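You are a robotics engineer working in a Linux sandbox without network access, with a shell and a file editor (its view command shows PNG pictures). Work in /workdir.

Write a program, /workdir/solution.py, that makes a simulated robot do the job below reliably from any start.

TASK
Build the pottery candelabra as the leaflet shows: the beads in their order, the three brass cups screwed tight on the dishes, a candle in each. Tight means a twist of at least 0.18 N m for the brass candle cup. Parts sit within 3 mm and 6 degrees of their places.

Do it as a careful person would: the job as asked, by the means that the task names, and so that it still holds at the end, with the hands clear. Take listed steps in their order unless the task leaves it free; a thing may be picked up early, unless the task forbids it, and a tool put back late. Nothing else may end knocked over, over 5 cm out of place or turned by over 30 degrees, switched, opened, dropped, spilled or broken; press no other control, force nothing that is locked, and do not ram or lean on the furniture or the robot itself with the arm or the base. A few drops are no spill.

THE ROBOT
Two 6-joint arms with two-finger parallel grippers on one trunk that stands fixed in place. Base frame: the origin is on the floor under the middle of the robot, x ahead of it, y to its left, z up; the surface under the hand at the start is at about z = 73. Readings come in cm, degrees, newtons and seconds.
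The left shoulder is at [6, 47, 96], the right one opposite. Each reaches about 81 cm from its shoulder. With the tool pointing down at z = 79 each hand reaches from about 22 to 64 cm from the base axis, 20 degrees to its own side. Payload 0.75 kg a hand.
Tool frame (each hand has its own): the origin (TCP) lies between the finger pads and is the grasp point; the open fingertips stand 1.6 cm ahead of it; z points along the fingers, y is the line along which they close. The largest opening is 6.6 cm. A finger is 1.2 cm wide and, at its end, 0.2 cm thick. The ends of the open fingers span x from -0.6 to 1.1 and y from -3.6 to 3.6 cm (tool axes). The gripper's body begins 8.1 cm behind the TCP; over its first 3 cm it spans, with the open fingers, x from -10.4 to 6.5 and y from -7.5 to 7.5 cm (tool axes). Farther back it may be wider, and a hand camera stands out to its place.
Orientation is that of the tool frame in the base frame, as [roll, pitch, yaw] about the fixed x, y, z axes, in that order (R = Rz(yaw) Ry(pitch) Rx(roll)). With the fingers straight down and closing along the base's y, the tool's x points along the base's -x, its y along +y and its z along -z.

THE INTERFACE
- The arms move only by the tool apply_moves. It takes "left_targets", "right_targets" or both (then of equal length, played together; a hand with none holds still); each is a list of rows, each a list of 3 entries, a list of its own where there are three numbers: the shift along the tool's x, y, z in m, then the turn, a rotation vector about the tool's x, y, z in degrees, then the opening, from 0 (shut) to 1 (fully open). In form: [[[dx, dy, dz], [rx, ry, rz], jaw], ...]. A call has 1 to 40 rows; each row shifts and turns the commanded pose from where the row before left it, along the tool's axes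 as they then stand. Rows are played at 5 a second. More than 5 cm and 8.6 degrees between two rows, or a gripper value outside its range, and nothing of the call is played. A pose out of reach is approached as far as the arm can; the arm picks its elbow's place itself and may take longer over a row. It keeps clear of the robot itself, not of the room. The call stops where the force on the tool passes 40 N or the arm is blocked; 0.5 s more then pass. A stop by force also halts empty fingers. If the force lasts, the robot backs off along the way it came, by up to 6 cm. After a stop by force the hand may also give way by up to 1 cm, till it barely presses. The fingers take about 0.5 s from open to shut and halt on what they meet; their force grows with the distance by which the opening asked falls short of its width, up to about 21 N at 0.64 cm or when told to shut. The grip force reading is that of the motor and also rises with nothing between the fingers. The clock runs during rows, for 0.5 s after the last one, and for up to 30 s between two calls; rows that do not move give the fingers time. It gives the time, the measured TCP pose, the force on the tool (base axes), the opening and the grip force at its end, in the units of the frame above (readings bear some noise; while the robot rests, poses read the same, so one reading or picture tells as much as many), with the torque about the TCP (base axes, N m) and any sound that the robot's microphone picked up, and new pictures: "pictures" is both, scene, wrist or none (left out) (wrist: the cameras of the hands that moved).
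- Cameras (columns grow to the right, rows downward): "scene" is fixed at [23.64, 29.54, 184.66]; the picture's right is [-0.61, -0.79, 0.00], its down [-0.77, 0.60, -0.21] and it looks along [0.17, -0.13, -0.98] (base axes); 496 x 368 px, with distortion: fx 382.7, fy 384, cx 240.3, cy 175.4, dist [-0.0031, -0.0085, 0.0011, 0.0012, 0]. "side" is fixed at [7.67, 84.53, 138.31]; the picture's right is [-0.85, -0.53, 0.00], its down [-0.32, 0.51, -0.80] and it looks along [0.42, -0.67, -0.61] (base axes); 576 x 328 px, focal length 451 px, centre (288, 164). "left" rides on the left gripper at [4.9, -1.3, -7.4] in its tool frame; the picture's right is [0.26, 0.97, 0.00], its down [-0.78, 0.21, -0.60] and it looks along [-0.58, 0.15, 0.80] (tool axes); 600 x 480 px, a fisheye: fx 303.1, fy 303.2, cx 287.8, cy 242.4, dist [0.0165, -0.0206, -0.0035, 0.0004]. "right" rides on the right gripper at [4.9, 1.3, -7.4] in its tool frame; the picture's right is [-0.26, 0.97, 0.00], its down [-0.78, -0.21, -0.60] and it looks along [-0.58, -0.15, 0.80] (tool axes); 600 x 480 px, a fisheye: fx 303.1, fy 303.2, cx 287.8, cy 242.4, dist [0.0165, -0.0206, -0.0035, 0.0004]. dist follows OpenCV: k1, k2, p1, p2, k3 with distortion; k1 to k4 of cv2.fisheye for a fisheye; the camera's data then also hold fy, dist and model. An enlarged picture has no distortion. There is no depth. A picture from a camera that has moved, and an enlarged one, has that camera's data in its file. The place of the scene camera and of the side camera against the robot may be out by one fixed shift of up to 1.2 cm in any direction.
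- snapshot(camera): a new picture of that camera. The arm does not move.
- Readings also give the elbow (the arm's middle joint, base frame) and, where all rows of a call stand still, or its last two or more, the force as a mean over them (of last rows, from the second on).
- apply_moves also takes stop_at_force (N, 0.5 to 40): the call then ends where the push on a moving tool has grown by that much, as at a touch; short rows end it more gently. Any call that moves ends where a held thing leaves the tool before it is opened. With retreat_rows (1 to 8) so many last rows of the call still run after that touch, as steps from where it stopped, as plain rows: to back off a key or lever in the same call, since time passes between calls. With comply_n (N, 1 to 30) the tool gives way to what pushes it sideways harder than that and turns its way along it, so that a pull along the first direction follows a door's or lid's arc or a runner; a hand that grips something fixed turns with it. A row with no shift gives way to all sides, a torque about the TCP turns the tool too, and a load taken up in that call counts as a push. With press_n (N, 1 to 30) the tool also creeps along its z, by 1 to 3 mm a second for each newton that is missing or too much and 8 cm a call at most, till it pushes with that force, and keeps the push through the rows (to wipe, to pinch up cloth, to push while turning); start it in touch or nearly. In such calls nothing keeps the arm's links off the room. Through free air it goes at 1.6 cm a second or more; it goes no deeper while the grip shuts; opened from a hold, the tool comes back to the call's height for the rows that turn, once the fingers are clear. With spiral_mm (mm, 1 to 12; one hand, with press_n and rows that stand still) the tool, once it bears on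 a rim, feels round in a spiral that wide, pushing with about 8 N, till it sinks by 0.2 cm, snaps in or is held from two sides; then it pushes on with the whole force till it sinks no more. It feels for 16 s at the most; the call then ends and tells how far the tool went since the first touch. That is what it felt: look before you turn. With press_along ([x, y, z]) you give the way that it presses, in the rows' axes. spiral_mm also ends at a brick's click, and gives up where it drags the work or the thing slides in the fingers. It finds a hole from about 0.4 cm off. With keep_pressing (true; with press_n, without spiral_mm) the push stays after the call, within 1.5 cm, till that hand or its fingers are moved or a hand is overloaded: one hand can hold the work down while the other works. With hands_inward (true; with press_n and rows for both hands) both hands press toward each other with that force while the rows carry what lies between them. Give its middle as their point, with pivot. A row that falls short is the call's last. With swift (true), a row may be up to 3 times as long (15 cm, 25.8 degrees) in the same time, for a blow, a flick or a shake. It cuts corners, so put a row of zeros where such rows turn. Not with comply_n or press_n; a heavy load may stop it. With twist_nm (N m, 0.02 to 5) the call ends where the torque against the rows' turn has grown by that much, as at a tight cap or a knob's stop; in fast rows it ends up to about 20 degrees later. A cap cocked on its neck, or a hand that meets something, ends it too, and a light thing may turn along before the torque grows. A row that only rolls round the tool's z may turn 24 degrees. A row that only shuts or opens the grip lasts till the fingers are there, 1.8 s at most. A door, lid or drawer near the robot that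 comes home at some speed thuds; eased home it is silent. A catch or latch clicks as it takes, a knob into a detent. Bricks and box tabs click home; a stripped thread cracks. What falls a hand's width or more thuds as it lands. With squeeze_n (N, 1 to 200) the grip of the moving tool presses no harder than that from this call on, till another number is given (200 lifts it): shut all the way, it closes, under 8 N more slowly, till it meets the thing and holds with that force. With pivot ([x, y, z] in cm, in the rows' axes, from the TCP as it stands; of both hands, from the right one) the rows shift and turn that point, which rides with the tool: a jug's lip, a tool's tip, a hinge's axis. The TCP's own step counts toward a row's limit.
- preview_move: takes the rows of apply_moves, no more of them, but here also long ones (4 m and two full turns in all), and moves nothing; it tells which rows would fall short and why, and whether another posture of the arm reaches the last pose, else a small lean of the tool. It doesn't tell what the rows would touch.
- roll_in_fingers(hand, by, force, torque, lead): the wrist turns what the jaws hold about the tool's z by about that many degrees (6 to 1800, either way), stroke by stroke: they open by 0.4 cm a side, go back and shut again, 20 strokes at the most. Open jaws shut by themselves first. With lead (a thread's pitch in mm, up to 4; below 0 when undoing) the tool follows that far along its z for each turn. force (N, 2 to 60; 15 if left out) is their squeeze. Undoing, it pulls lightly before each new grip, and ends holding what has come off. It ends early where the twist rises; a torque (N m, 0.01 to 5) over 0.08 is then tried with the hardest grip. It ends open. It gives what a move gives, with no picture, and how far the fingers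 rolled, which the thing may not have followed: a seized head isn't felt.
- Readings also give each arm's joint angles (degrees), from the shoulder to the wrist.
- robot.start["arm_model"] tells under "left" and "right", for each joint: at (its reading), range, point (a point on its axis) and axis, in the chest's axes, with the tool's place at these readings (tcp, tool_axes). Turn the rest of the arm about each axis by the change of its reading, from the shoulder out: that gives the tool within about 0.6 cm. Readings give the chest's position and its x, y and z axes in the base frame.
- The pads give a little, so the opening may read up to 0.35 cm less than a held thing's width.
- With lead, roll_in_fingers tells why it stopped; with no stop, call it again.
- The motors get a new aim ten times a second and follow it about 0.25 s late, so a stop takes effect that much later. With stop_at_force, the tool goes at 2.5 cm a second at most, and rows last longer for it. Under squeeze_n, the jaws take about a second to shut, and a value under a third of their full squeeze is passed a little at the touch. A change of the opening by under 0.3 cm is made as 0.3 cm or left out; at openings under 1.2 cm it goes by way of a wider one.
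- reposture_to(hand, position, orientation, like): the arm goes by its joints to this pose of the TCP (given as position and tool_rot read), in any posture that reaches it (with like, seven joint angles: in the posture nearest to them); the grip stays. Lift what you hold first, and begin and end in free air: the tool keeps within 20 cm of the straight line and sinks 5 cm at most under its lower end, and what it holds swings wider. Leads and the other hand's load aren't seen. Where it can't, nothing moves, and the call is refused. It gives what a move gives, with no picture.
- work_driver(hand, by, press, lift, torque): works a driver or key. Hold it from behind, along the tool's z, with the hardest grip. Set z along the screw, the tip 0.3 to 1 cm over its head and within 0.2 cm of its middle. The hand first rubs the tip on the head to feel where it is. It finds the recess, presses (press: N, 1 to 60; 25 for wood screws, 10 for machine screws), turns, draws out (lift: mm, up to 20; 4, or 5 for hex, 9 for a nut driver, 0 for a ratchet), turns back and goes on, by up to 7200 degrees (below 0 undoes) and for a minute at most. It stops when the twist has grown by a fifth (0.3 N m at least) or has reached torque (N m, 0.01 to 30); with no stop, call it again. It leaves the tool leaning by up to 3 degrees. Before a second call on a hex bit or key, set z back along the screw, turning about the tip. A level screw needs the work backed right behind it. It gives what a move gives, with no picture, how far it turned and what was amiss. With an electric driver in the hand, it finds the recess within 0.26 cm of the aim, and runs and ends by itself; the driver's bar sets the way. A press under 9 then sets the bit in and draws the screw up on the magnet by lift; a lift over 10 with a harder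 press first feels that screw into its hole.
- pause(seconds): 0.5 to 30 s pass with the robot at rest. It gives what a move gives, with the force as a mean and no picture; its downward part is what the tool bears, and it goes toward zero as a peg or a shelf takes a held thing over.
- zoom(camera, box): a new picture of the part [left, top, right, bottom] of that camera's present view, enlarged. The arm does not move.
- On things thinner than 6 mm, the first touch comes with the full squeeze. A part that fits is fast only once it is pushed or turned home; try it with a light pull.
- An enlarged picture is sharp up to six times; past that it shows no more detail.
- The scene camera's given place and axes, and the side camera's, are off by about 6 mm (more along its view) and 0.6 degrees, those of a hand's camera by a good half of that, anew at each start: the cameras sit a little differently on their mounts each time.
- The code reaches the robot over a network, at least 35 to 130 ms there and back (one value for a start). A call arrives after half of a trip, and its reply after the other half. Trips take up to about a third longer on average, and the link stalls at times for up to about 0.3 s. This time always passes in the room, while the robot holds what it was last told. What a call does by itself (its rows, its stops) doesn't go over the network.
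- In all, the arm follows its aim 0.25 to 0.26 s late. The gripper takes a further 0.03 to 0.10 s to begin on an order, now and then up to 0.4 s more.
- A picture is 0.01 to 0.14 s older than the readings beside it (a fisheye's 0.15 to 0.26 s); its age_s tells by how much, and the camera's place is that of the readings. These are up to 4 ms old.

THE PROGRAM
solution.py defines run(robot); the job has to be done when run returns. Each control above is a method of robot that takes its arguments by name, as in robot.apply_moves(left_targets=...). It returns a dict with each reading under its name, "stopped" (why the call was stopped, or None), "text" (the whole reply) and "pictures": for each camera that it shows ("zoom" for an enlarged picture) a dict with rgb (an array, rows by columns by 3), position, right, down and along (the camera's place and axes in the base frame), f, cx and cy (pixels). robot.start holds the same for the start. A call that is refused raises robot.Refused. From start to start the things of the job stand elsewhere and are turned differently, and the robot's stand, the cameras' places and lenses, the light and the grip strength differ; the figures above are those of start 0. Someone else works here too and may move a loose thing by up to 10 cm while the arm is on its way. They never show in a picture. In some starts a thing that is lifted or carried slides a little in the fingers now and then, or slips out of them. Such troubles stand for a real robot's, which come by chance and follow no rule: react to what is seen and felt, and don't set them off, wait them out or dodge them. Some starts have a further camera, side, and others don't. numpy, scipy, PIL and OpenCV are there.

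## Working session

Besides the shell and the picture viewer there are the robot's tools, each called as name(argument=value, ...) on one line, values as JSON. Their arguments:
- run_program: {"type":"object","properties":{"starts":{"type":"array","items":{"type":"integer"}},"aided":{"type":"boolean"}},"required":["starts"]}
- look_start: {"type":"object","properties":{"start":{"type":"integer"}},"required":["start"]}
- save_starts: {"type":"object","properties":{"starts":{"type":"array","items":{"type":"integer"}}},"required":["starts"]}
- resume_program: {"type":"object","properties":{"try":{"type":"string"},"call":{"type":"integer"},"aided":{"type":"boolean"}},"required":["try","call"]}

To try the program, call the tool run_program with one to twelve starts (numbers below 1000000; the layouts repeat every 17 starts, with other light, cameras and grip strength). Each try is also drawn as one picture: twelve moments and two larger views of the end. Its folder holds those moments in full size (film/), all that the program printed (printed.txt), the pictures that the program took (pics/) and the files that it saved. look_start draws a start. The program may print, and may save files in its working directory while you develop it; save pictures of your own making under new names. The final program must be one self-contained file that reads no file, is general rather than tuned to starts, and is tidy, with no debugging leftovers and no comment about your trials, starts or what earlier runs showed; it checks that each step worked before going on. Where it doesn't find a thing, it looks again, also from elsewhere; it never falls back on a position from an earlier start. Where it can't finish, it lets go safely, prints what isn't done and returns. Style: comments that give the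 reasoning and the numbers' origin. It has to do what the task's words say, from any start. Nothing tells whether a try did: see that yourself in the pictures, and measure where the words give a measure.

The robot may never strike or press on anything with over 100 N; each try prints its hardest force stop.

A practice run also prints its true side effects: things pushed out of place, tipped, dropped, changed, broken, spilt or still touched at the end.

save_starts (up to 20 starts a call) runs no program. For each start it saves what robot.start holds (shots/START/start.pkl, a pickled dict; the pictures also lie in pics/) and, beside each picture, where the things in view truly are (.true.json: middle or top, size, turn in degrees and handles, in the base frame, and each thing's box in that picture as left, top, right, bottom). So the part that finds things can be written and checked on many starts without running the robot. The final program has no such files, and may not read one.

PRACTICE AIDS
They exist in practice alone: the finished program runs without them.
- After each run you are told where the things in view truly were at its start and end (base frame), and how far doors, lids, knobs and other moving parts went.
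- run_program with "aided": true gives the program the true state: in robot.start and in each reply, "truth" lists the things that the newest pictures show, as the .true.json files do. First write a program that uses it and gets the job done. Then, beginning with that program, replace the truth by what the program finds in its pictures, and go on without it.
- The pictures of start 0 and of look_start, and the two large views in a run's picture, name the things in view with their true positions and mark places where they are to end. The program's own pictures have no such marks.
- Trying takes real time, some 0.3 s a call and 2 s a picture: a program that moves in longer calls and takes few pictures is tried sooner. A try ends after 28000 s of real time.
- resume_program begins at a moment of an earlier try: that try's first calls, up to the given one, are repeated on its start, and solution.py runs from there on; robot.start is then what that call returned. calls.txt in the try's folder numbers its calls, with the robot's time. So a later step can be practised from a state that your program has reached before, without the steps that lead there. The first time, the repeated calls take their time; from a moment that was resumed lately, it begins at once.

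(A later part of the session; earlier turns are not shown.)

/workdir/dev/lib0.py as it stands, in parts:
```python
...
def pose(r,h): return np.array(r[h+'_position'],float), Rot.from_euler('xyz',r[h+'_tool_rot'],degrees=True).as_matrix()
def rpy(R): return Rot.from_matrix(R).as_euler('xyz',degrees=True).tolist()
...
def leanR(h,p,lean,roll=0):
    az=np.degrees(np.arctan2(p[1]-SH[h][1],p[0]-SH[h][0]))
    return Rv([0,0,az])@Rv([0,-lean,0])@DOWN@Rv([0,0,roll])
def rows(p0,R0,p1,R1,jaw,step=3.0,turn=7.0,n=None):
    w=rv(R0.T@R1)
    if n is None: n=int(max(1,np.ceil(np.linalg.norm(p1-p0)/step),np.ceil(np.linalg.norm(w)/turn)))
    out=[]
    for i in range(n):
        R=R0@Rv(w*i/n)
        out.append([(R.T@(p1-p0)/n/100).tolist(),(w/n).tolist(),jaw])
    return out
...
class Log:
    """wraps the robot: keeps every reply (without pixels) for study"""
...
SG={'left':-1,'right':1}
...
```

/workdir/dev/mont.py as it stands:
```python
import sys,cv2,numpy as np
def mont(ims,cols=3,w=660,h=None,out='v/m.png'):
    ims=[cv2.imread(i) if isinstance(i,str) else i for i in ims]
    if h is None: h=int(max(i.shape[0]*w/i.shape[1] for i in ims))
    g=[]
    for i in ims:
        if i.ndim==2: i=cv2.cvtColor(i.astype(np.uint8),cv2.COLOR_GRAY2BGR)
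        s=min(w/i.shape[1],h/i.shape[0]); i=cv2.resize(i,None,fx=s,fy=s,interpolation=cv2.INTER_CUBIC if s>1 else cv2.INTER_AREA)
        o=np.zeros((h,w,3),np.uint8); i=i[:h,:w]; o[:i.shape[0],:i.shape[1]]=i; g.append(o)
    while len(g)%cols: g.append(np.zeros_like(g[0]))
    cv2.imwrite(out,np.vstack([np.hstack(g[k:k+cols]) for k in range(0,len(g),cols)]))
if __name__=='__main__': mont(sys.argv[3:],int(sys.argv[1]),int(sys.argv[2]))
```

run_program(starts=[17,22,26,29,30,32], aided=true)

```text
start 17: the program ran to its end; ended at 50 s after 52 calls; force stops 0; side effects: none; picture: runs/005_start17/film.png
truly, at the start (base frame, cm): candelabra base middle [36.3, 5.6, 80.0], turned 51.0 degrees; diamond bead middle [47.7, 29.6, 75.1], turned 99.0 degrees; ball bead middle [32.9, -24.7, 74.6], turned -77.0 degrees; disc bead middle [50.6, 41.4, 74.6], turned -59.0 degrees; drip dish middle [50.5, -17.6, 74.5], turned 66.0 degrees; beeswax candle middle [58.6, 22.0, 77.3], turned 146.0 degrees; ball bead middle [32.8, 42.3, 74.6], turned -167.0 degrees; disc bead middle [59.6, -8.9, 74.6], turned 114.0 degrees; barrel bead middle [47.5, 49.1, 76.4], turned 17.0 degrees; drip dish middle [60.5, -23.5, 74.5], turned -90.0 degrees; beeswax candle middle [59.4, 13.3, 77.3], turned -156.0 degrees; diamond bead middle [58.1, -35.3, 74.2], turned 105.0 degrees; ball bead middle [68.5, 19.8, 75.5], turned -30.0 degrees; disc bead middle [24.0, -13.5, 73.7], turned -58.0 degrees; drip dish middle [68.5, 48.9, 74.5], turned -1.0 degrees; beeswax candle middle [59.8, 32.5, 77.3], turned 62.0 degrees
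truly, at the end (base frame, cm): candelabra base middle [36.3, 5.6, 80.0], turned 51.0 degrees; diamond bead middle [47.7, 29.6, 75.1], turned 99.0 degrees; ball bead middle [32.9, -24.7, 74.6], turned -77.0 degrees; disc bead middle [50.6, 41.4, 74.6], turned -59.0 degrees; drip dish middle [50.5, -17.6, 74.5], turned 66.0 degrees; beeswax candle middle [58.6, 22.0, 77.3], turned 146.0 degrees; ball bead middle [32.8, 42.3, 74.6], turned -167.0 degrees; disc bead middle [59.6, -8.9, 74.6], turned 114.0 degrees; barrel bead middle [47.5, 49.1, 76.4], turned 17.0 degrees; drip dish middle [60.5, -23.5, 74.5], turned -90.0 degrees; beeswax candle middle [59.4, 13.3, 77.3], turned -156.0 degrees; diamond bead middle [58.1, -35.3, 74.2], turned 105.0 degrees; ball bead middle [68.5, 19.8, 75.5], turned -30.0 degrees; disc bead middle [24.0, -13.5, 73.7], turned -58.0 degrees; drip dish middle [68.5, 48.9, 74.5], turned -1.0 degrees; beeswax candle middle [59.8, 32.5, 77.3], turned 62.0 degrees
wall 88 06:47:41

start 22: the program ran to its end; ended at 46 s after 52 calls; force stops 0; side effects: none; picture: runs/005_start22/film.png
truly, at the start (base frame, cm): candelabra base middle [41.5, 14.3, 80.1], turned -63.0 degrees; diamond bead middle [43.0, 33.5, 74.7], turned 39.0 degrees; ball bead middle [49.2, -15.1, 75.5], turned -17.0 degrees; disc bead middle [76.2, 42.2, 74.6], turned -65.0 degrees; drip dish middle [65.3, -11.4, 74.5], turned -57.0 degrees; beeswax candle middle [71.0, 15.0, 77.3], turned 56.0 degrees; ball bead middle [31.3, 52.1, 74.6], turned -26.0 degrees; disc bead middle [66.8, 7.6, 74.6], turned 43.0 degrees; barrel bead middle [40.4, 44.7, 74.7], turned 90.0 degrees; drip dish middle [38.0, -6.5, 73.6], turned 167.0 degrees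; beeswax candle middle [58.8, 22.4, 77.3], turned -109.0 degrees; diamond bead middle [57.1, -12.7, 75.1], turned 3.0 degrees; ball bead middle [69.0, 24.1, 75.5], turned 55.0 degrees; disc bead middle [58.7, -21.7, 74.6], turned -158.0 degrees; drip dish middle [61.3, 49.5, 74.5], turned 4.0 degrees; beeswax candle middle [55.4, 48.1, 77.3], turned -115.0 degrees
truly, at the end (base frame, cm): candelabra base middle [41.5, 14.3, 80.1], turned -63.0 degrees; diamond bead middle [43.0, 33.5, 74.7], turned 39.0 degrees; ball bead middle [49.2, -15.1, 75.5], turned -17.0 degrees; disc bead middle [76.2, 42.2, 74.6], turned -65.0 degrees; drip dish middle [65.3, -11.4, 74.5], turned -57.0 degrees; beeswax candle middle [71.0, 15.0, 77.3], turned 56.0 degrees; ball bead middle [31.3, 52.1, 74.6], turned -26.0 degrees; disc bead middle [66.8, 7.6, 74.6], turned 43.0 degrees; barrel bead middle [40.4, 44.7, 74.7], turned 90.0 degrees; drip dish middle [38.0, -6.5, 73.6], turned 167.0 degrees; beeswax candle middle [58.8, 22.4, 77.3], turned -109.0 degrees; diamond bead middle [57.1, -12.7, 75.1], turned 3.0 degrees; ball bead middle [69.0, 24.1, 75.5], turned 55.0 degrees; disc bead middle [58.7, -21.7, 74.6], turned -158.0 degrees; drip dish middle [61.3, 49.5, 74.5], turned 4.0 degrees; beeswax candle middle [55.4, 48.1, 77.3], turned -115.0 degrees
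wall 82 06:47:41

start 26: the program ran to its end; ended at 51 s after 51 calls; force stops 0; side effects: none; picture: runs/005_start26/film.png
truly, at the start (base frame, cm): candelabra base middle [34.5, 5.7, 79.9], turned -100.0 degrees; diamond bead middle [43.2, 28.1, 75.1], turned -88.0 degrees; ball bead middle [39.6, -20.2, 75.5], turned -87.0 degrees; disc bead middle [60.1, 45.6, 74.4], turned 112.0 degrees; drip dish middle [49.6, -28.6, 74.5], turned -1.0 degrees; beeswax candle middle [63.2, 15.0, 77.3], turned -134.0 degrees; ball bead middle [35.5, 30.5, 74.6], turned 39.0 degrees; disc bead middle [58.1, 4.5, 74.6], turned -94.0 degrees; barrel bead middle [46.0, 36.3, 76.4], turned 90.0 degrees; drip dish middle [58.5, -39.9, 73.6], turned 73.0 degrees; beeswax candle middle [58.7, 18.0, 77.3], turned 63.0 degrees; diamond bead middle [41.8, -13.8, 75.1], turned -33.0 degrees; ball bead middle [52.9, 17.7, 75.5], turned 67.0 degrees; disc bead middle [37.8, -28.5, 74.3], turned -112.0 degrees; drip dish middle [70.1, 40.0, 74.5], turned -168.0 degrees; beeswax candle middle [53.1, 41.0, 77.3], turned -136.0 degrees
truly, at the end (base frame, cm): candelabra base middle [34.5, 5.7, 79.9], turned -100.0 degrees; diamond bead middle [43.2, 28.1, 75.1], turned -88.0 degrees; ball bead middle [39.6, -20.2, 75.5], turned -87.0 degrees; disc bead middle [60.1, 45.6, 74.4], turned 112.0 degrees; drip dish middle [49.6, -28.6, 74.5], turned -1.0 degrees; beeswax candle middle [63.2, 15.0, 77.3], turned -134.0 degrees; ball bead middle [35.5, 30.5, 74.6], turned 39.0 degrees; disc bead middle [58.1, 4.5, 74.6], turned -94.0 degrees; barrel bead middle [46.0, 36.3, 76.4], turned 90.0 degrees; drip dish middle [58.5, -39.9, 73.6], turned 73.0 degrees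; beeswax candle middle [58.7, 18.0, 77.3], turned 63.0 degrees; diamond bead middle [41.8, -13.8, 75.1], turned -33.0 degrees; ball bead middle [52.9, 17.7, 75.5], turned 67.0 degrees; disc bead middle [37.8, -28.5, 74.3], turned -112.0 degrees; drip dish middle [70.1, 40.0, 74.5], turned -168.0 degrees; beeswax candle middle [53.1, 41.0, 77.3], turned -136.0 degrees
wall 83 06:48:14

start 29: the program ran to its end; ended at 49 s after 52 calls; force stops 0; side effects: none; picture: runs/005_start29/film.png
truly, at the start (base frame, cm): candelabra base middle [41.0, 4.2, 80.0], turned -43.0 degrees; diamond bead middle [55.0, 22.9, 75.1], turned -3.0 degrees; ball bead middle [35.5, -28.8, 74.6], turned -42.0 degrees; disc bead middle [60.1, 31.6, 74.6], turned 44.0 degrees; drip dish middle [59.1, -35.3, 74.5], turned -103.0 degrees; beeswax candle middle [62.8, 17.9, 77.3], turned -35.0 degrees; ball bead middle [38.5, 40.7, 74.6], turned -123.0 degrees; disc bead middle [60.9, -2.6, 74.6], turned -93.0 degrees; barrel bead middle [41.5, 30.4, 75.5], turned 50.0 degrees; drip dish middle [36.1, -15.1, 73.6], turned 116.0 degrees; beeswax candle middle [66.8, -3.0, 77.3], turned 60.0 degrees; diamond bead middle [49.0, -14.5, 75.1], turned -90.0 degrees; ball bead middle [68.2, 18.5, 75.5], turned -93.0 degrees; disc bead middle [50.8, -33.7, 74.6], turned 178.0 degrees; drip dish middle [58.9, 42.8, 74.5], turned -27.0 degrees; beeswax candle middle [74.6, 33.5, 77.3], turned 2.0 degrees
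truly, at the end (base frame, cm): candelabra base middle [41.0, 4.2, 80.0], turned -43.0 degrees; diamond bead middle [55.0, 22.9, 75.1], turned -3.0 degrees; ball bead middle [35.5, -28.8, 74.6], turned -42.0 degrees; disc bead middle [60.1, 31.6, 74.6], turned 44.0 degrees; drip dish middle [59.1, -35.3, 74.5], turned -103.0 degrees; beeswax candle middle [62.8, 17.9, 77.3], turned -35.0 degrees; ball bead middle [38.5, 40.7, 74.6], turned -123.0 degrees; disc bead middle [60.9, -2.6, 74.6], turned -93.0 degrees; barrel bead middle [41.5, 30.4, 75.5], turned 50.0 degrees; drip dish middle [36.1, -15.1, 73.6], turned 116.0 degrees; beeswax candle middle [66.8, -3.0, 77.3], turned 60.0 degrees; diamond bead middle [49.0, -14.5, 75.1], turned -90.0 degrees; ball bead middle [68.2, 18.5, 75.5], turned -93.0 degrees; disc bead middle [50.8, -33.7, 74.6], turned 178.0 degrees; drip dish middle [58.9, 42.8, 74.5], turned -27.0 degrees; beeswax candle middle [74.6, 33.5, 77.3], turned 2.0 degrees
wall 81 06:48:16

start 30: the program ran to its end; ended at 50 s after 52 calls; force stops 0; side effects: none; picture: runs/005_start30/film.png
truly, at the start (base frame, cm): candelabra base middle [46.3, 3.6, 80.3], turned 142.0 degrees; diamond bead middle [46.1, 24.1, 75.1], turned -172.0 degrees; ball bead middle [31.6, -24.4, 74.6], turned 26.0 degrees; disc bead middle [59.2, 25.4, 74.6], turned -15.0 degrees; drip dish middle [52.5, -28.5, 74.5], turned -90.0 degrees; beeswax candle middle [67.4, 8.5, 77.3], turned -1.0 degrees; ball bead middle [30.4, 26.8, 74.6], turned -82.0 degrees; disc bead middle [66.8, -13.8, 74.6], turned 35.0 degrees; barrel bead middle [43.4, 31.7, 76.4], turned 129.0 degrees; drip dish middle [52.2, -46.1, 73.6], turned 170.0 degrees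; beeswax candle middle [59.5, -13.7, 77.3], turned 25.0 degrees; diamond bead middle [49.8, -21.1, 75.1], turned 155.0 degrees; ball bead middle [68.8, 17.6, 75.5], turned 167.0 degrees; disc bead middle [48.6, -37.7, 74.6], turned -11.0 degrees; drip dish middle [53.3, 37.4, 74.5], turned 38.0 degrees; beeswax candle middle [71.5, 33.3, 77.3], turned -70.0 degrees
truly, at the end (base frame, cm): candelabra base middle [46.3, 3.6, 80.3], turned 142.0 degrees; diamond bead middle [46.1, 24.1, 75.1], turned -172.0 degrees; ball bead middle [31.6, -24.4, 74.6], turned 26.0 degrees; disc bead middle [59.2, 25.4, 74.6], turned -15.0 degrees; drip dish middle [52.5, -28.5, 74.5], turned -90.0 degrees; beeswax candle middle [67.4, 8.5, 77.3], turned -1.0 degrees; ball bead middle [30.4, 26.8, 74.6], turned -82.0 degrees; disc bead middle [66.8, -13.8, 74.6], turned 35.0 degrees; barrel bead middle [43.4, 31.7, 76.4], turned 129.0 degrees; drip dish middle [52.2, -46.1, 73.6], turned 170.0 degrees; beeswax candle middle [59.5, -13.7, 77.3], turned 25.0 degrees; diamond bead middle [49.8, -21.1, 75.1], turned 155.0 degrees; ball bead middle [68.8, 17.6, 75.5], turned 167.0 degrees; disc bead middle [48.6, -37.7, 74.6], turned -11.0 degrees; drip dish middle [53.3, 37.4, 74.5], turned 38.0 degrees; beeswax candle middle [71.5, 33.3, 77.3], turned -70.0 degrees
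wall 88 06:47:41

start 32: the program ran to its end; ended at 43 s after 50 calls; force stops 0; side effects: none; picture: runs/005_start32/film.png
truly, at the start (base frame, cm): candelabra base middle [50.1, -4.1, 80.3], turned -88.0 degrees; diamond bead middle [37.7, 0.8, 74.6], turned 80.0 degrees; ball bead middle [56.0, -59.4, 74.9], turned -79.0 degrees; disc bead middle [66.5, 25.5, 74.6], turned 112.0 degrees; drip dish middle [52.5, -38.5, 74.5], turned -90.0 degrees; beeswax candle middle [63.0, -1.5, 77.3], turned 143.0 degrees; ball bead middle [46.5, 16.1, 75.5], turned 121.0 degrees; disc bead middle [60.0, -22.1, 74.6], turned 124.0 degrees; barrel bead middle [42.8, 28.3, 76.4], turned -40.0 degrees; drip dish middle [23.8, -32.8, 73.6], turned 50.0 degrees; beeswax candle middle [68.6, -21.6, 77.3], turned -85.0 degrees; diamond bead middle [61.5, -49.7, 75.1], turned 86.0 degrees; ball bead middle [65.5, -12.8, 75.5], turned 58.0 degrees; disc bead middle [31.3, -49.4, 73.7], turned 40.0 degrees; drip dish middle [56.1, 18.1, 74.5], turned -67.0 degrees; beeswax candle middle [50.3, 29.3, 77.3], turned 19.0 degrees
truly, at the end (base frame, cm): candelabra base middle [50.1, -4.1, 80.3], turned -88.0 degrees; diamond bead middle [37.7, 0.8, 74.6], turned 80.0 degrees; ball bead middle [56.0, -59.4, 74.9], turned -79.0 degrees; disc bead middle [66.5, 25.5, 74.6], turned 112.0 degrees; drip dish middle [52.5, -38.5, 74.5], turned -90.0 degrees; beeswax candle middle [63.0, -1.5, 77.3], turned 143.0 degrees; ball bead middle [46.5, 16.1, 75.5], turned 121.0 degrees; disc bead middle [60.0, -22.1, 74.6], turned 124.0 degrees; barrel bead middle [42.8, 28.3, 76.4], turned -40.0 degrees; drip dish middle [23.8, -32.8, 73.6], turned 50.0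 degrees; beeswax candle middle [68.6, -21.6, 77.3], turned -85.0 degrees; diamond bead middle [61.5, -49.7, 75.1], turned 86.0 degrees; ball bead middle [65.5, -12.8, 75.5], turned 58.0 degrees; disc bead middle [31.3, -49.4, 73.7], turned 40.0 degrees; drip dish middle [56.1, 18.1, 74.5], turned -67.0 degrees; beeswax candle middle [50.3, 29.3, 77.3], turned 19.0 degrees
wall 79 06:47:58
```

```bash
cd /workdir; python3 dev/mont.py 7 280 $(for s in 22 26 29 30; do ls runs/005_start$s/im_*zoom_[bd]*.png runs/005_start$s/im_*zoom_bees*.png | sort -u | head -7; done); cp v/m.png v/m2.png;  python3 dev/mont.py 4 480 $(for s in 17 22 32; do ls runs/005_start$s/im_*_base.png | head -4; done)
```

```text
(no output)
```

View /workdir/v/m2.png

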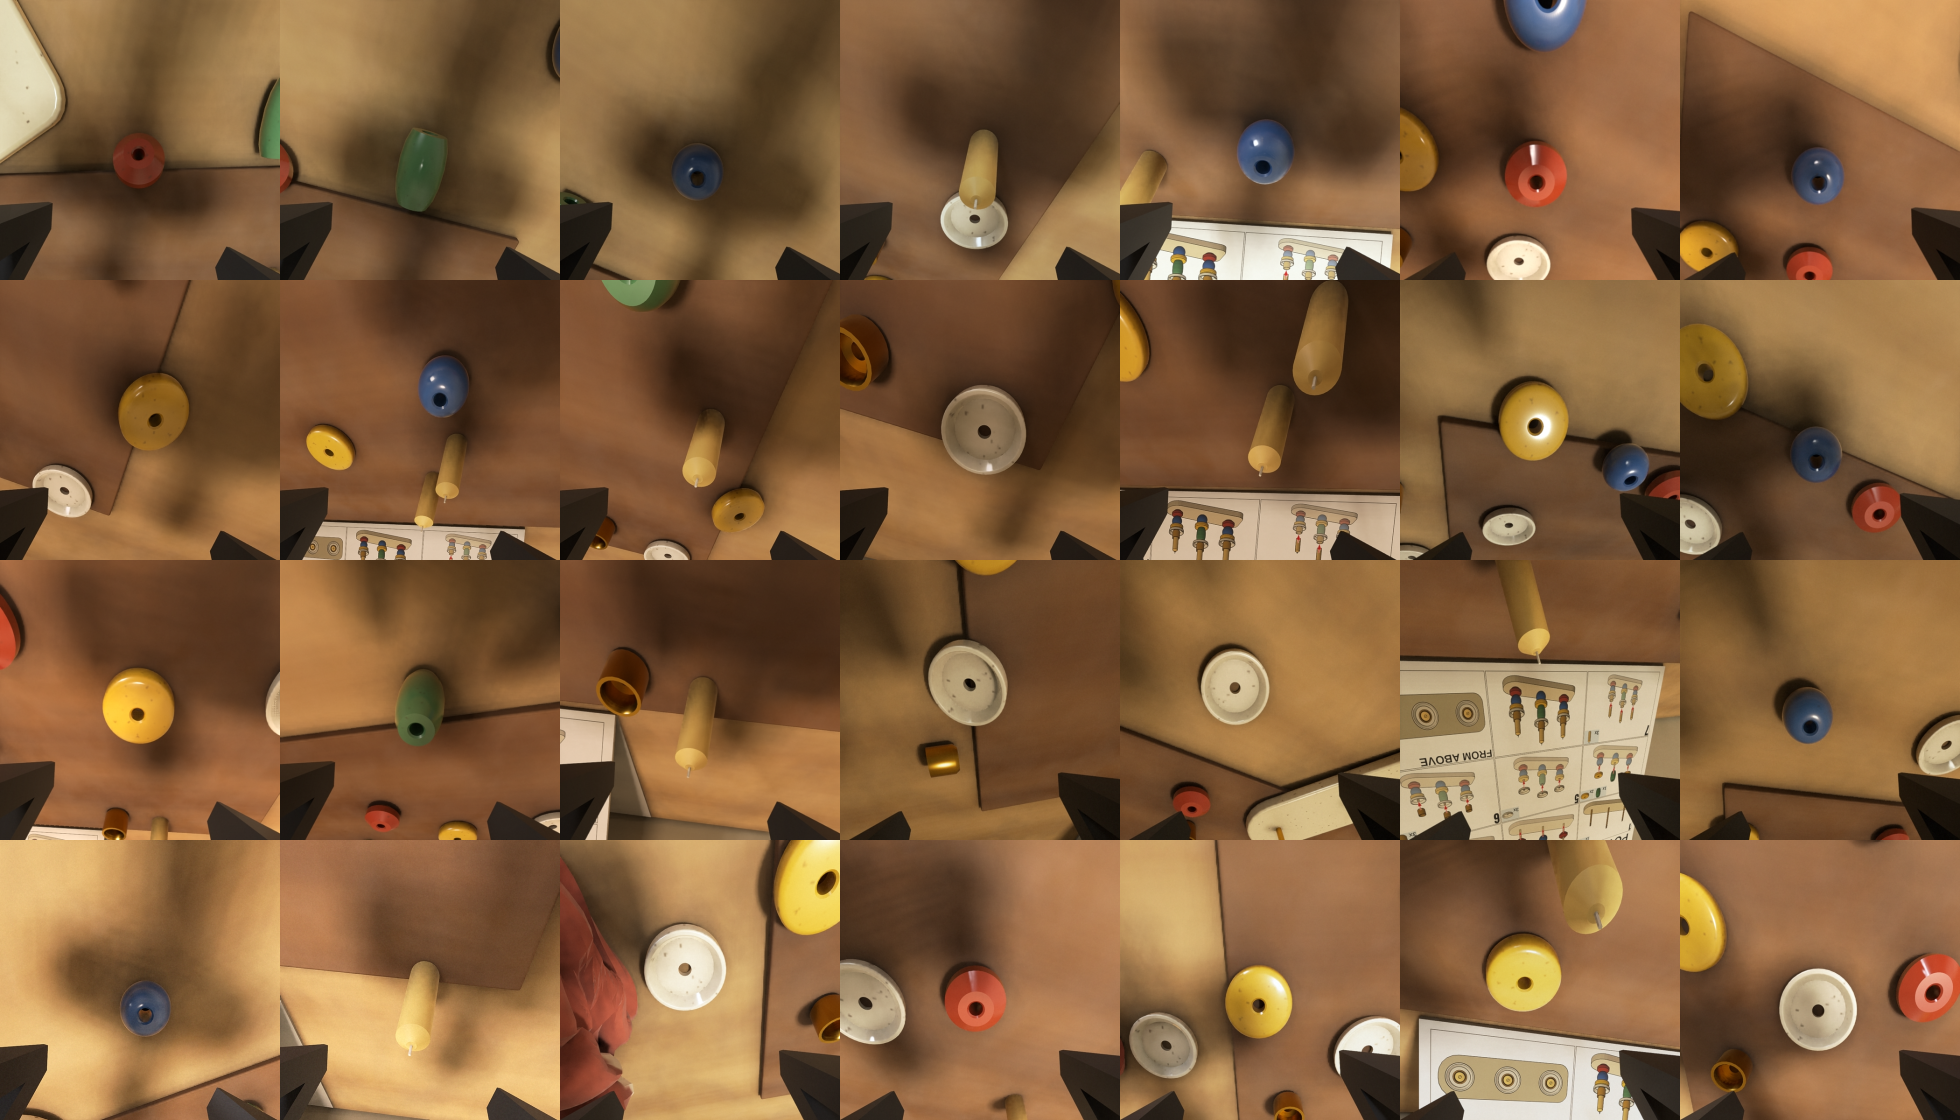

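View /workdir/v/m.png

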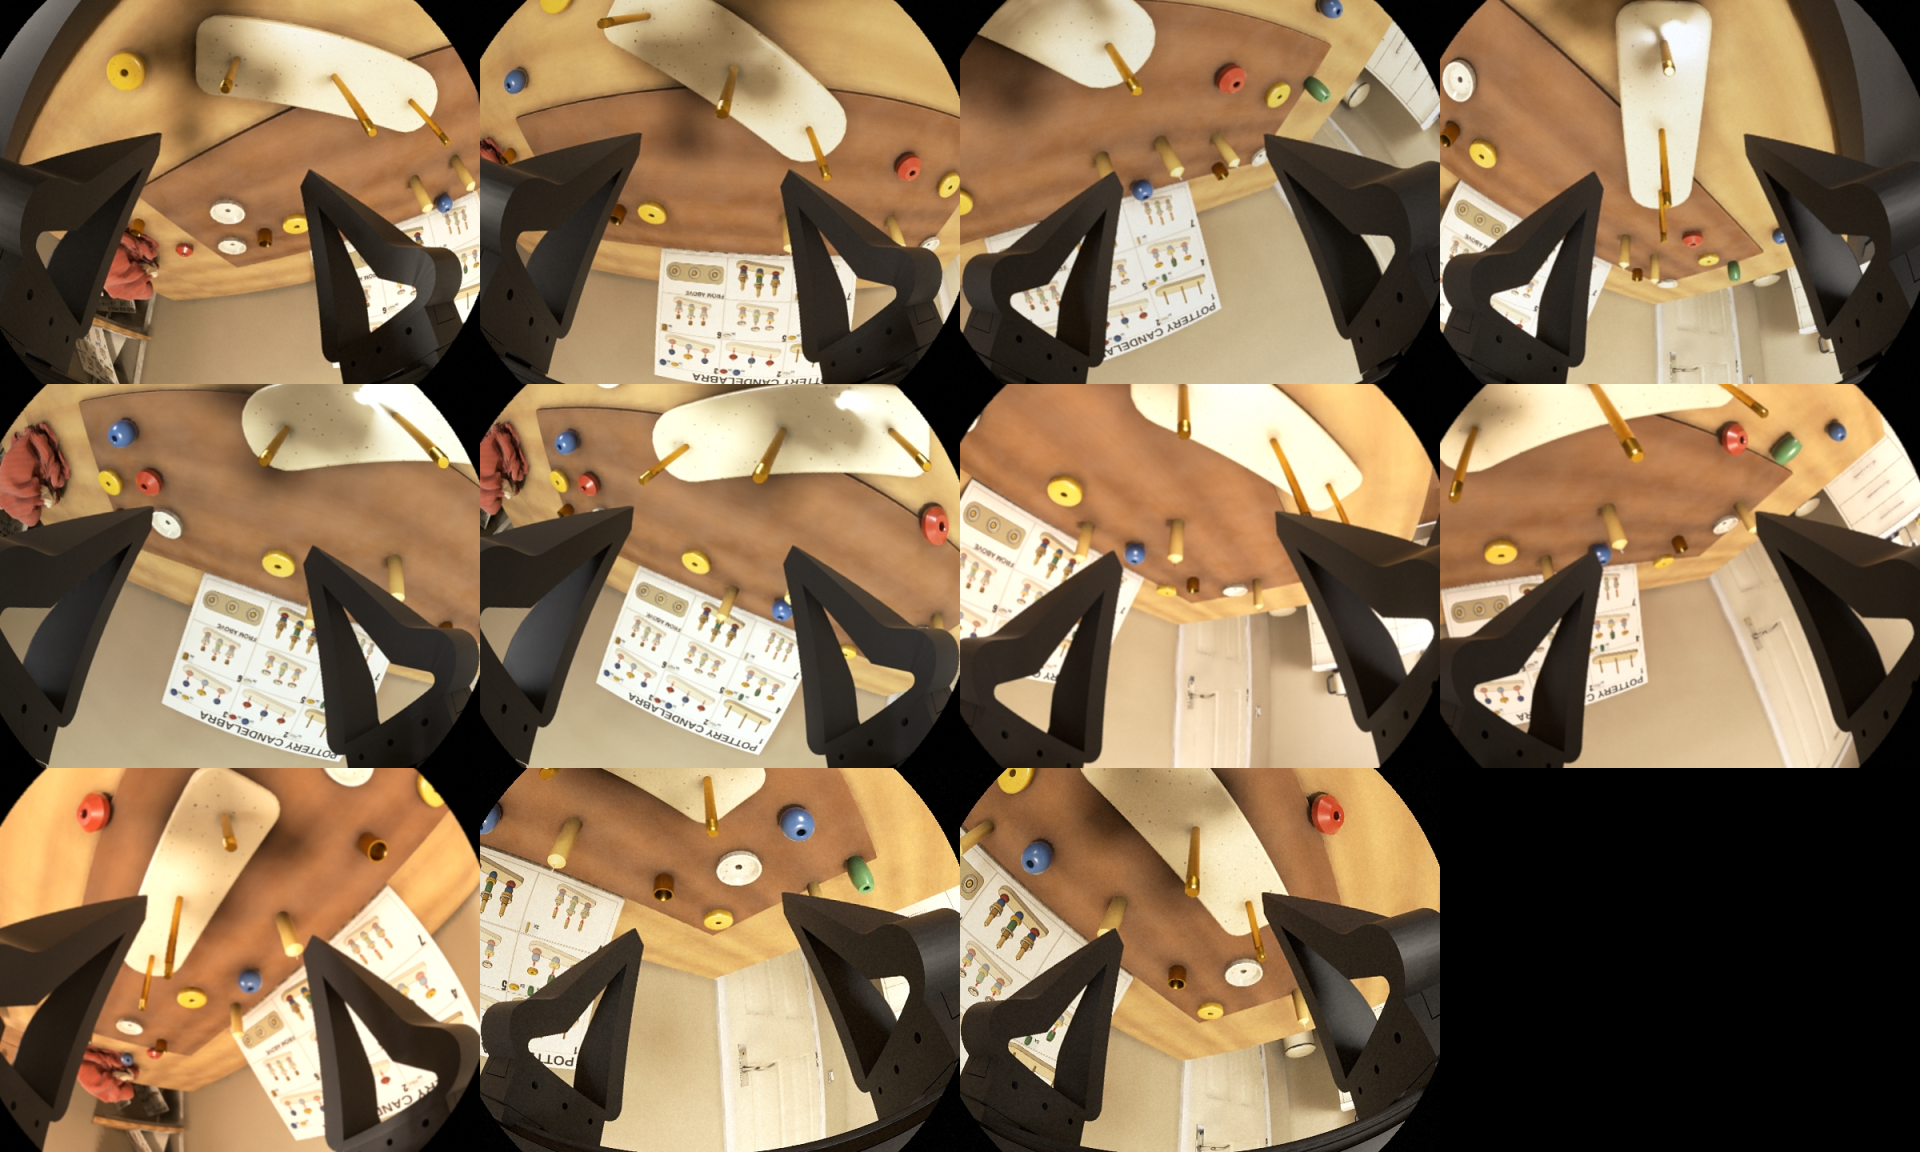

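```bash
cd /workdir; cat >> dev/lib0.py <<'E'
def proj(pic,P):
    X=(np.asarray(P,float)-pic['position'])@np.array([pic['right'],pic['down'],pic['along']]).T
    x,y=X[...,0]/X[...,2],X[...,1]/X[...,2]
    if pic.get('model')=='fisheye':
        r=np.hypot(X[...,0],X[...,1]); t=np.arctan2(r,X[...,2]); k=pic['dist']; d=t*(1+k[0]*t**2+k[1]*t**4+k[2]*t**6+k[3]*t**8)/r; x,y=X[...,0]*d,X[...,1]*d
    return np.stack([pic['cx']+pic['f']*x,pic['cy']+pic.get('fy',pic['f'])*y],-1)
E
cat > dev/e4.py <<'E'
def run(robot):
    robot=Log(robot)
    def park(h):
        p=np.array([11,-SG[h]*20,103.]); robot.reposture_to(hand=h,position=p.tolist(),orientation=rpy(leanR(h,p,0)))
    park('left'); park('right')
    S=robot.snapshot(camera='scene',tag='full'); T=S['truth']; S=S['pictures']['scene']
    def at(h,p,R):
        robot.reposture_to(hand=h,position=p.tolist(),orientation=rpy(R)); return robot.apply_moves(**{h+'_targets':[[[0,0,0],[0,0,0],1]]},pictures='wrist',tag='w')['pictures'][h]
    B=[t for t in T if 'base' in t['name']][0]; c=np.array(B['centre']); a=np.radians(B['yaw']); u=np.array([np.cos(a),np.sin(a),0])
    for cam in ('scene','side'):
        pic=robot.start['pictures'][cam]
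        for k,w in ((0,65),(-1,40),(0,40),(1,40)):
            x,y=proj(pic,c+u*9.5*k-[0,0,2]); w=w*(1.2 if cam=='side' else 1); robot.zoom(camera=cam,box=[int(x-w),int(y-w*.65),int(x+w),int(y+w*.65)],tag='base'+cam)
    h='left'
    for nm,g in (('cup',[68,43,74.5]),('barrel',[43.4,31.7,76.4]),('diamond',[46.1,24.1,75.1]),('ball',[30.4,26.8,74.6]),('disc',[59.2,25.4,74.6]),('dish',[53.3,37.4,74.5]),('candle',[71.5,33.3,77.3])):
        g=np.array(g)
        x,y=proj(robot.start['pictures']['side'],g); robot.zoom(camera='side',box=[int(x-48),int(y-27),int(x+48),int(y+27)],tag='side'+nm)
    for nm,g in (('barrel',[43.4,31.7,76.4]),('ball',[30.4,26.8,74.6]),('dish',[53.3,37.4,74.5]),('cup',[68,43,74.5]),('diamond',[46.1,24.1,75.1])):
        g=np.array(g); R=leanR(h,g,10 if nm!='cup' else 25); p=g-R[:,2]*7; p[2]=max(p[2],83)
        if nm=='diamond': p[2]=85
        at(h,p+[0,0,12],R)
        pc,Rc=pose(robot.last,h); pic=robot.apply_moves(left_targets=rows(pc,Rc,p,R,1),pictures='wrist',tag='w')['pictures'][h]
        x,y=proj(pic,g); robot.zoom(camera=h,box=[int(x-85),max(0,int(y-85)),int(x+85),int(y+85)],tag='w'+nm)
        pc,Rc=pose(robot.last,h); robot.apply_moves(left_targets=rows(pc,Rc,pc+[-3,0,12],Rc,1),pictures='none')
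E
cat dev/lib0.py dev/e4.py > solution.py
```

```text
(no output)
```

run_program(starts=[13], aided=true)

```text
start 13: the program ran to its end; ended at 32 s after 43 calls; force stops 0; side effects: none; picture: runs/006_start13/film.png
truly, at the start (base frame, cm): candelabra base middle [46.3, 3.6, 80.3], turned 142.0 degrees; diamond bead middle [46.1, 24.1, 75.1], turned -171.0 degrees; ball bead middle [31.6, -24.4, 74.6], turned 26.0 degrees; disc bead middle [59.2, 25.4, 74.6], turned -15.0 degrees; drip dish middle [52.5, -28.5, 74.5], turned -90.0 degrees; beeswax candle middle [67.4, 8.5, 77.3], turned -1.0 degrees; ball bead middle [30.4, 26.8, 74.6], turned -82.0 degrees; disc bead middle [66.8, -13.8, 74.6], turned 35.0 degrees; barrel bead middle [43.4, 31.7, 76.4], turned 129.0 degrees; drip dish middle [52.2, -46.0, 73.6], turned 170.0 degrees; beeswax candle middle [59.5, -13.7, 77.3], turned 25.0 degrees; diamond bead middle [49.8, -21.1, 75.1], turned 155.0 degrees; ball bead middle [68.8, 17.6, 75.5], turned 167.0 degrees; disc bead middle [48.6, -37.7, 74.6], turned -11.0 degrees; drip dish middle [53.3, 37.4, 74.5], turned 38.0 degrees; beeswax candle middle [71.5, 33.3, 77.3], turned -70.0 degrees
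truly, at the end (base frame, cm): candelabra base middle [46.3, 3.6, 80.3], turned 142.0 degrees; diamond bead middle [46.1, 24.1, 75.1], turned -171.0 degrees; ball bead middle [31.6, -24.4, 74.6], turned 26.0 degrees; disc bead middle [59.2, 25.4, 74.6], turned -15.0 degrees; drip dish middle [52.5, -28.5, 74.5], turned -90.0 degrees; beeswax candle middle [67.4, 8.5, 77.3], turned -1.0 degrees; ball bead middle [30.4, 26.8, 74.6], turned -82.0 degrees; disc bead middle [66.8, -13.8, 74.6], turned 35.0 degrees; barrel bead middle [43.4, 31.7, 76.4], turned 129.0 degrees; drip dish middle [52.2, -46.0, 73.6], turned 170.0 degrees; beeswax candle middle [59.5, -13.7, 77.3], turned 25.0 degrees; diamond bead middle [49.8, -21.1, 75.1], turned 155.0 degrees; ball bead middle [68.8, 17.6, 75.5], turned 167.0 degrees; disc bead middle [48.6, -37.7, 74.6], turned -11.0 degrees; drip dish middle [53.3, 37.4, 74.5], turned 38.0 degrees; beeswax candle middle [71.5, 33.3, 77.3], turned -70.0 degrees
```

```bash
cd /workdir; R=runs/006_start13; python3 dev/mont.py 4 496 $R/im*base* $R/im*_side[bcd]*; python3 - <<'E'
import sys; sys.path.insert(0,'dev')
from mont import mont; import glob
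R='runs/006_start13'
mont(sorted(glob.glob(R+'/im*zoom_w*')),3,600,out='v/m2.png')
E
```

```text
(no output)
```

View /workdir/v/m.png

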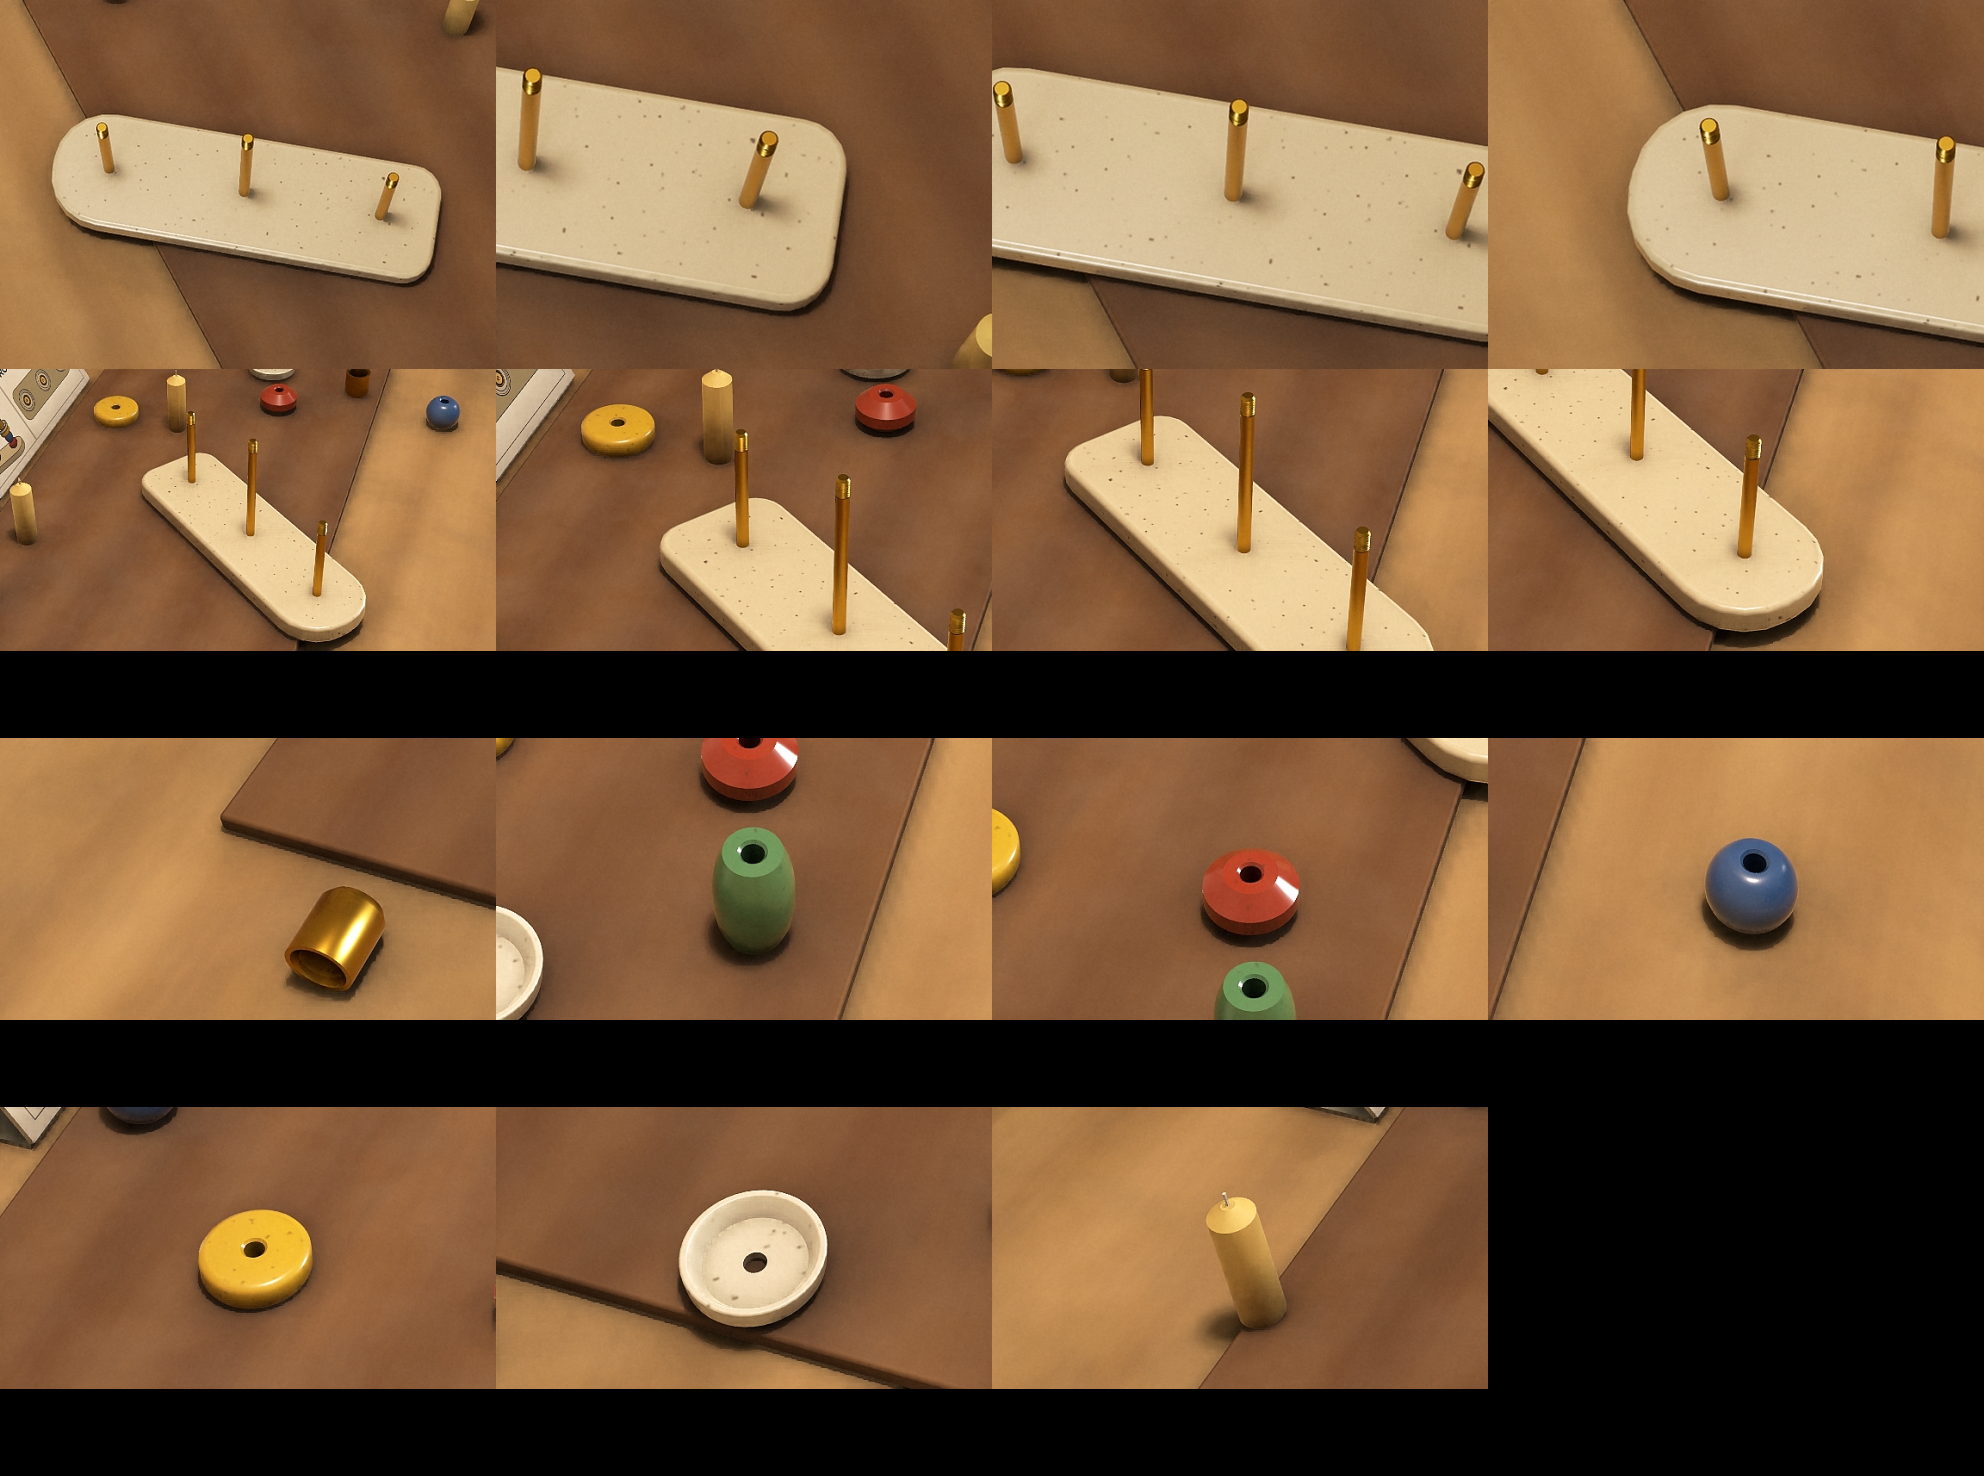

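View /workdir/v/m2.png

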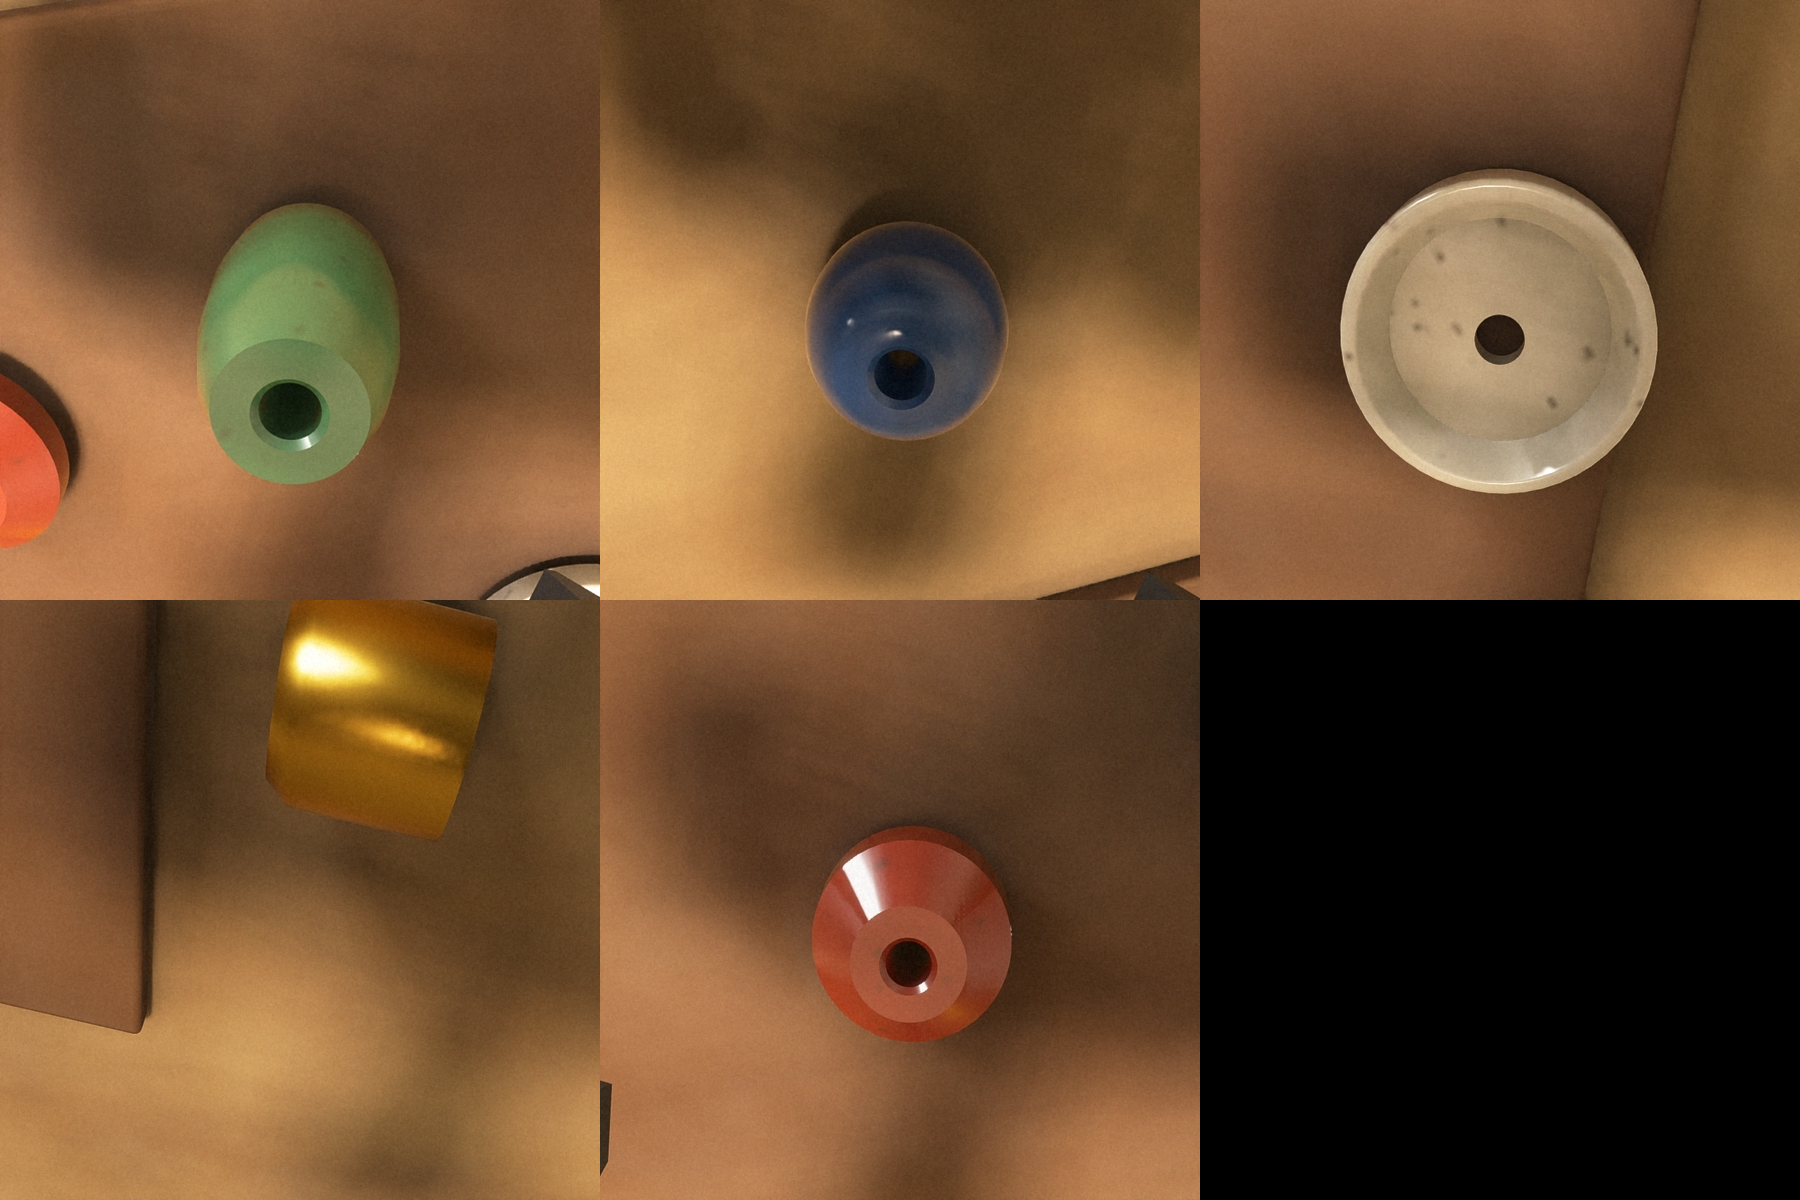

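```bash
cd /workdir; cat > dev/data.py <<'E'
import pickle,cv2,numpy as np,glob
def load(run):
    L=pickle.load(open(run+'/log.pkl','rb'))
    for l in L:
        for c,p in l['reply']['pictures'].items():
            p['path']=run+'/'+p['file']
    return L
def pic(l):
    p=dict(list(l['reply']['pictures'].values())[0]); p['rgb']=cv2.imread(p['path'])[...,::-1].copy(); return p
E
cat > dev/t1.py <<'E'
exec(open('dev/lib0.py').read()); import sys; sys.path.insert(0,'dev')
from data import *; from mont import mont
outs=[];ch=[]
for run in sorted(glob.glob('runs/005_*'))[:4]:
    L=load(run); tiles=[pic(l) for l in L if l['tag']=='tile']
    K=6; xs=88-np.arange(75*K)/K; ys=68-np.arange(140*K)/K
    P=np.stack(list(np.meshgrid(xs,ys,indexing='ij'))+[np.full((len(xs),len(ys)),75.)],-1)
    acc=np.zeros(P.shape); W=np.zeros(P.shape[:2])
    for t in tiles:
        uv=proj(t,P).astype(np.float32); H,Wd=t['rgb'].shape[:2]
        w=np.clip(np.minimum(np.minimum(uv[...,0],Wd-1-uv[...,0]),np.minimum(uv[...,1],H-1-uv[...,1])),0,40)
        acc+=cv2.remap(cv2.GaussianBlur(t['rgb'],(0,0),.6),uv[...,0],uv[...,1],cv2.INTER_LINEAR)*w[...,None]; W+=w
    im=(acc/np.maximum(W,1e-6)[...,None]); outs.append(im[...,::-1].astype(np.uint8))
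    l=np.log(cv2.GaussianBlur(im,(0,0),.7)+6); a=l[...,0]-l[...,1]; b=l[...,1]-l[...,2]
    outs.append(np.clip(np.dstack([(1.5-b)*150,b*0+l[...,1]*0+128-(a-.3)*300,b*150]),0,255).astype(np.uint8))
mont(outs,2,840)
E
python3 dev/t1.py
```

```text
(no output)
```

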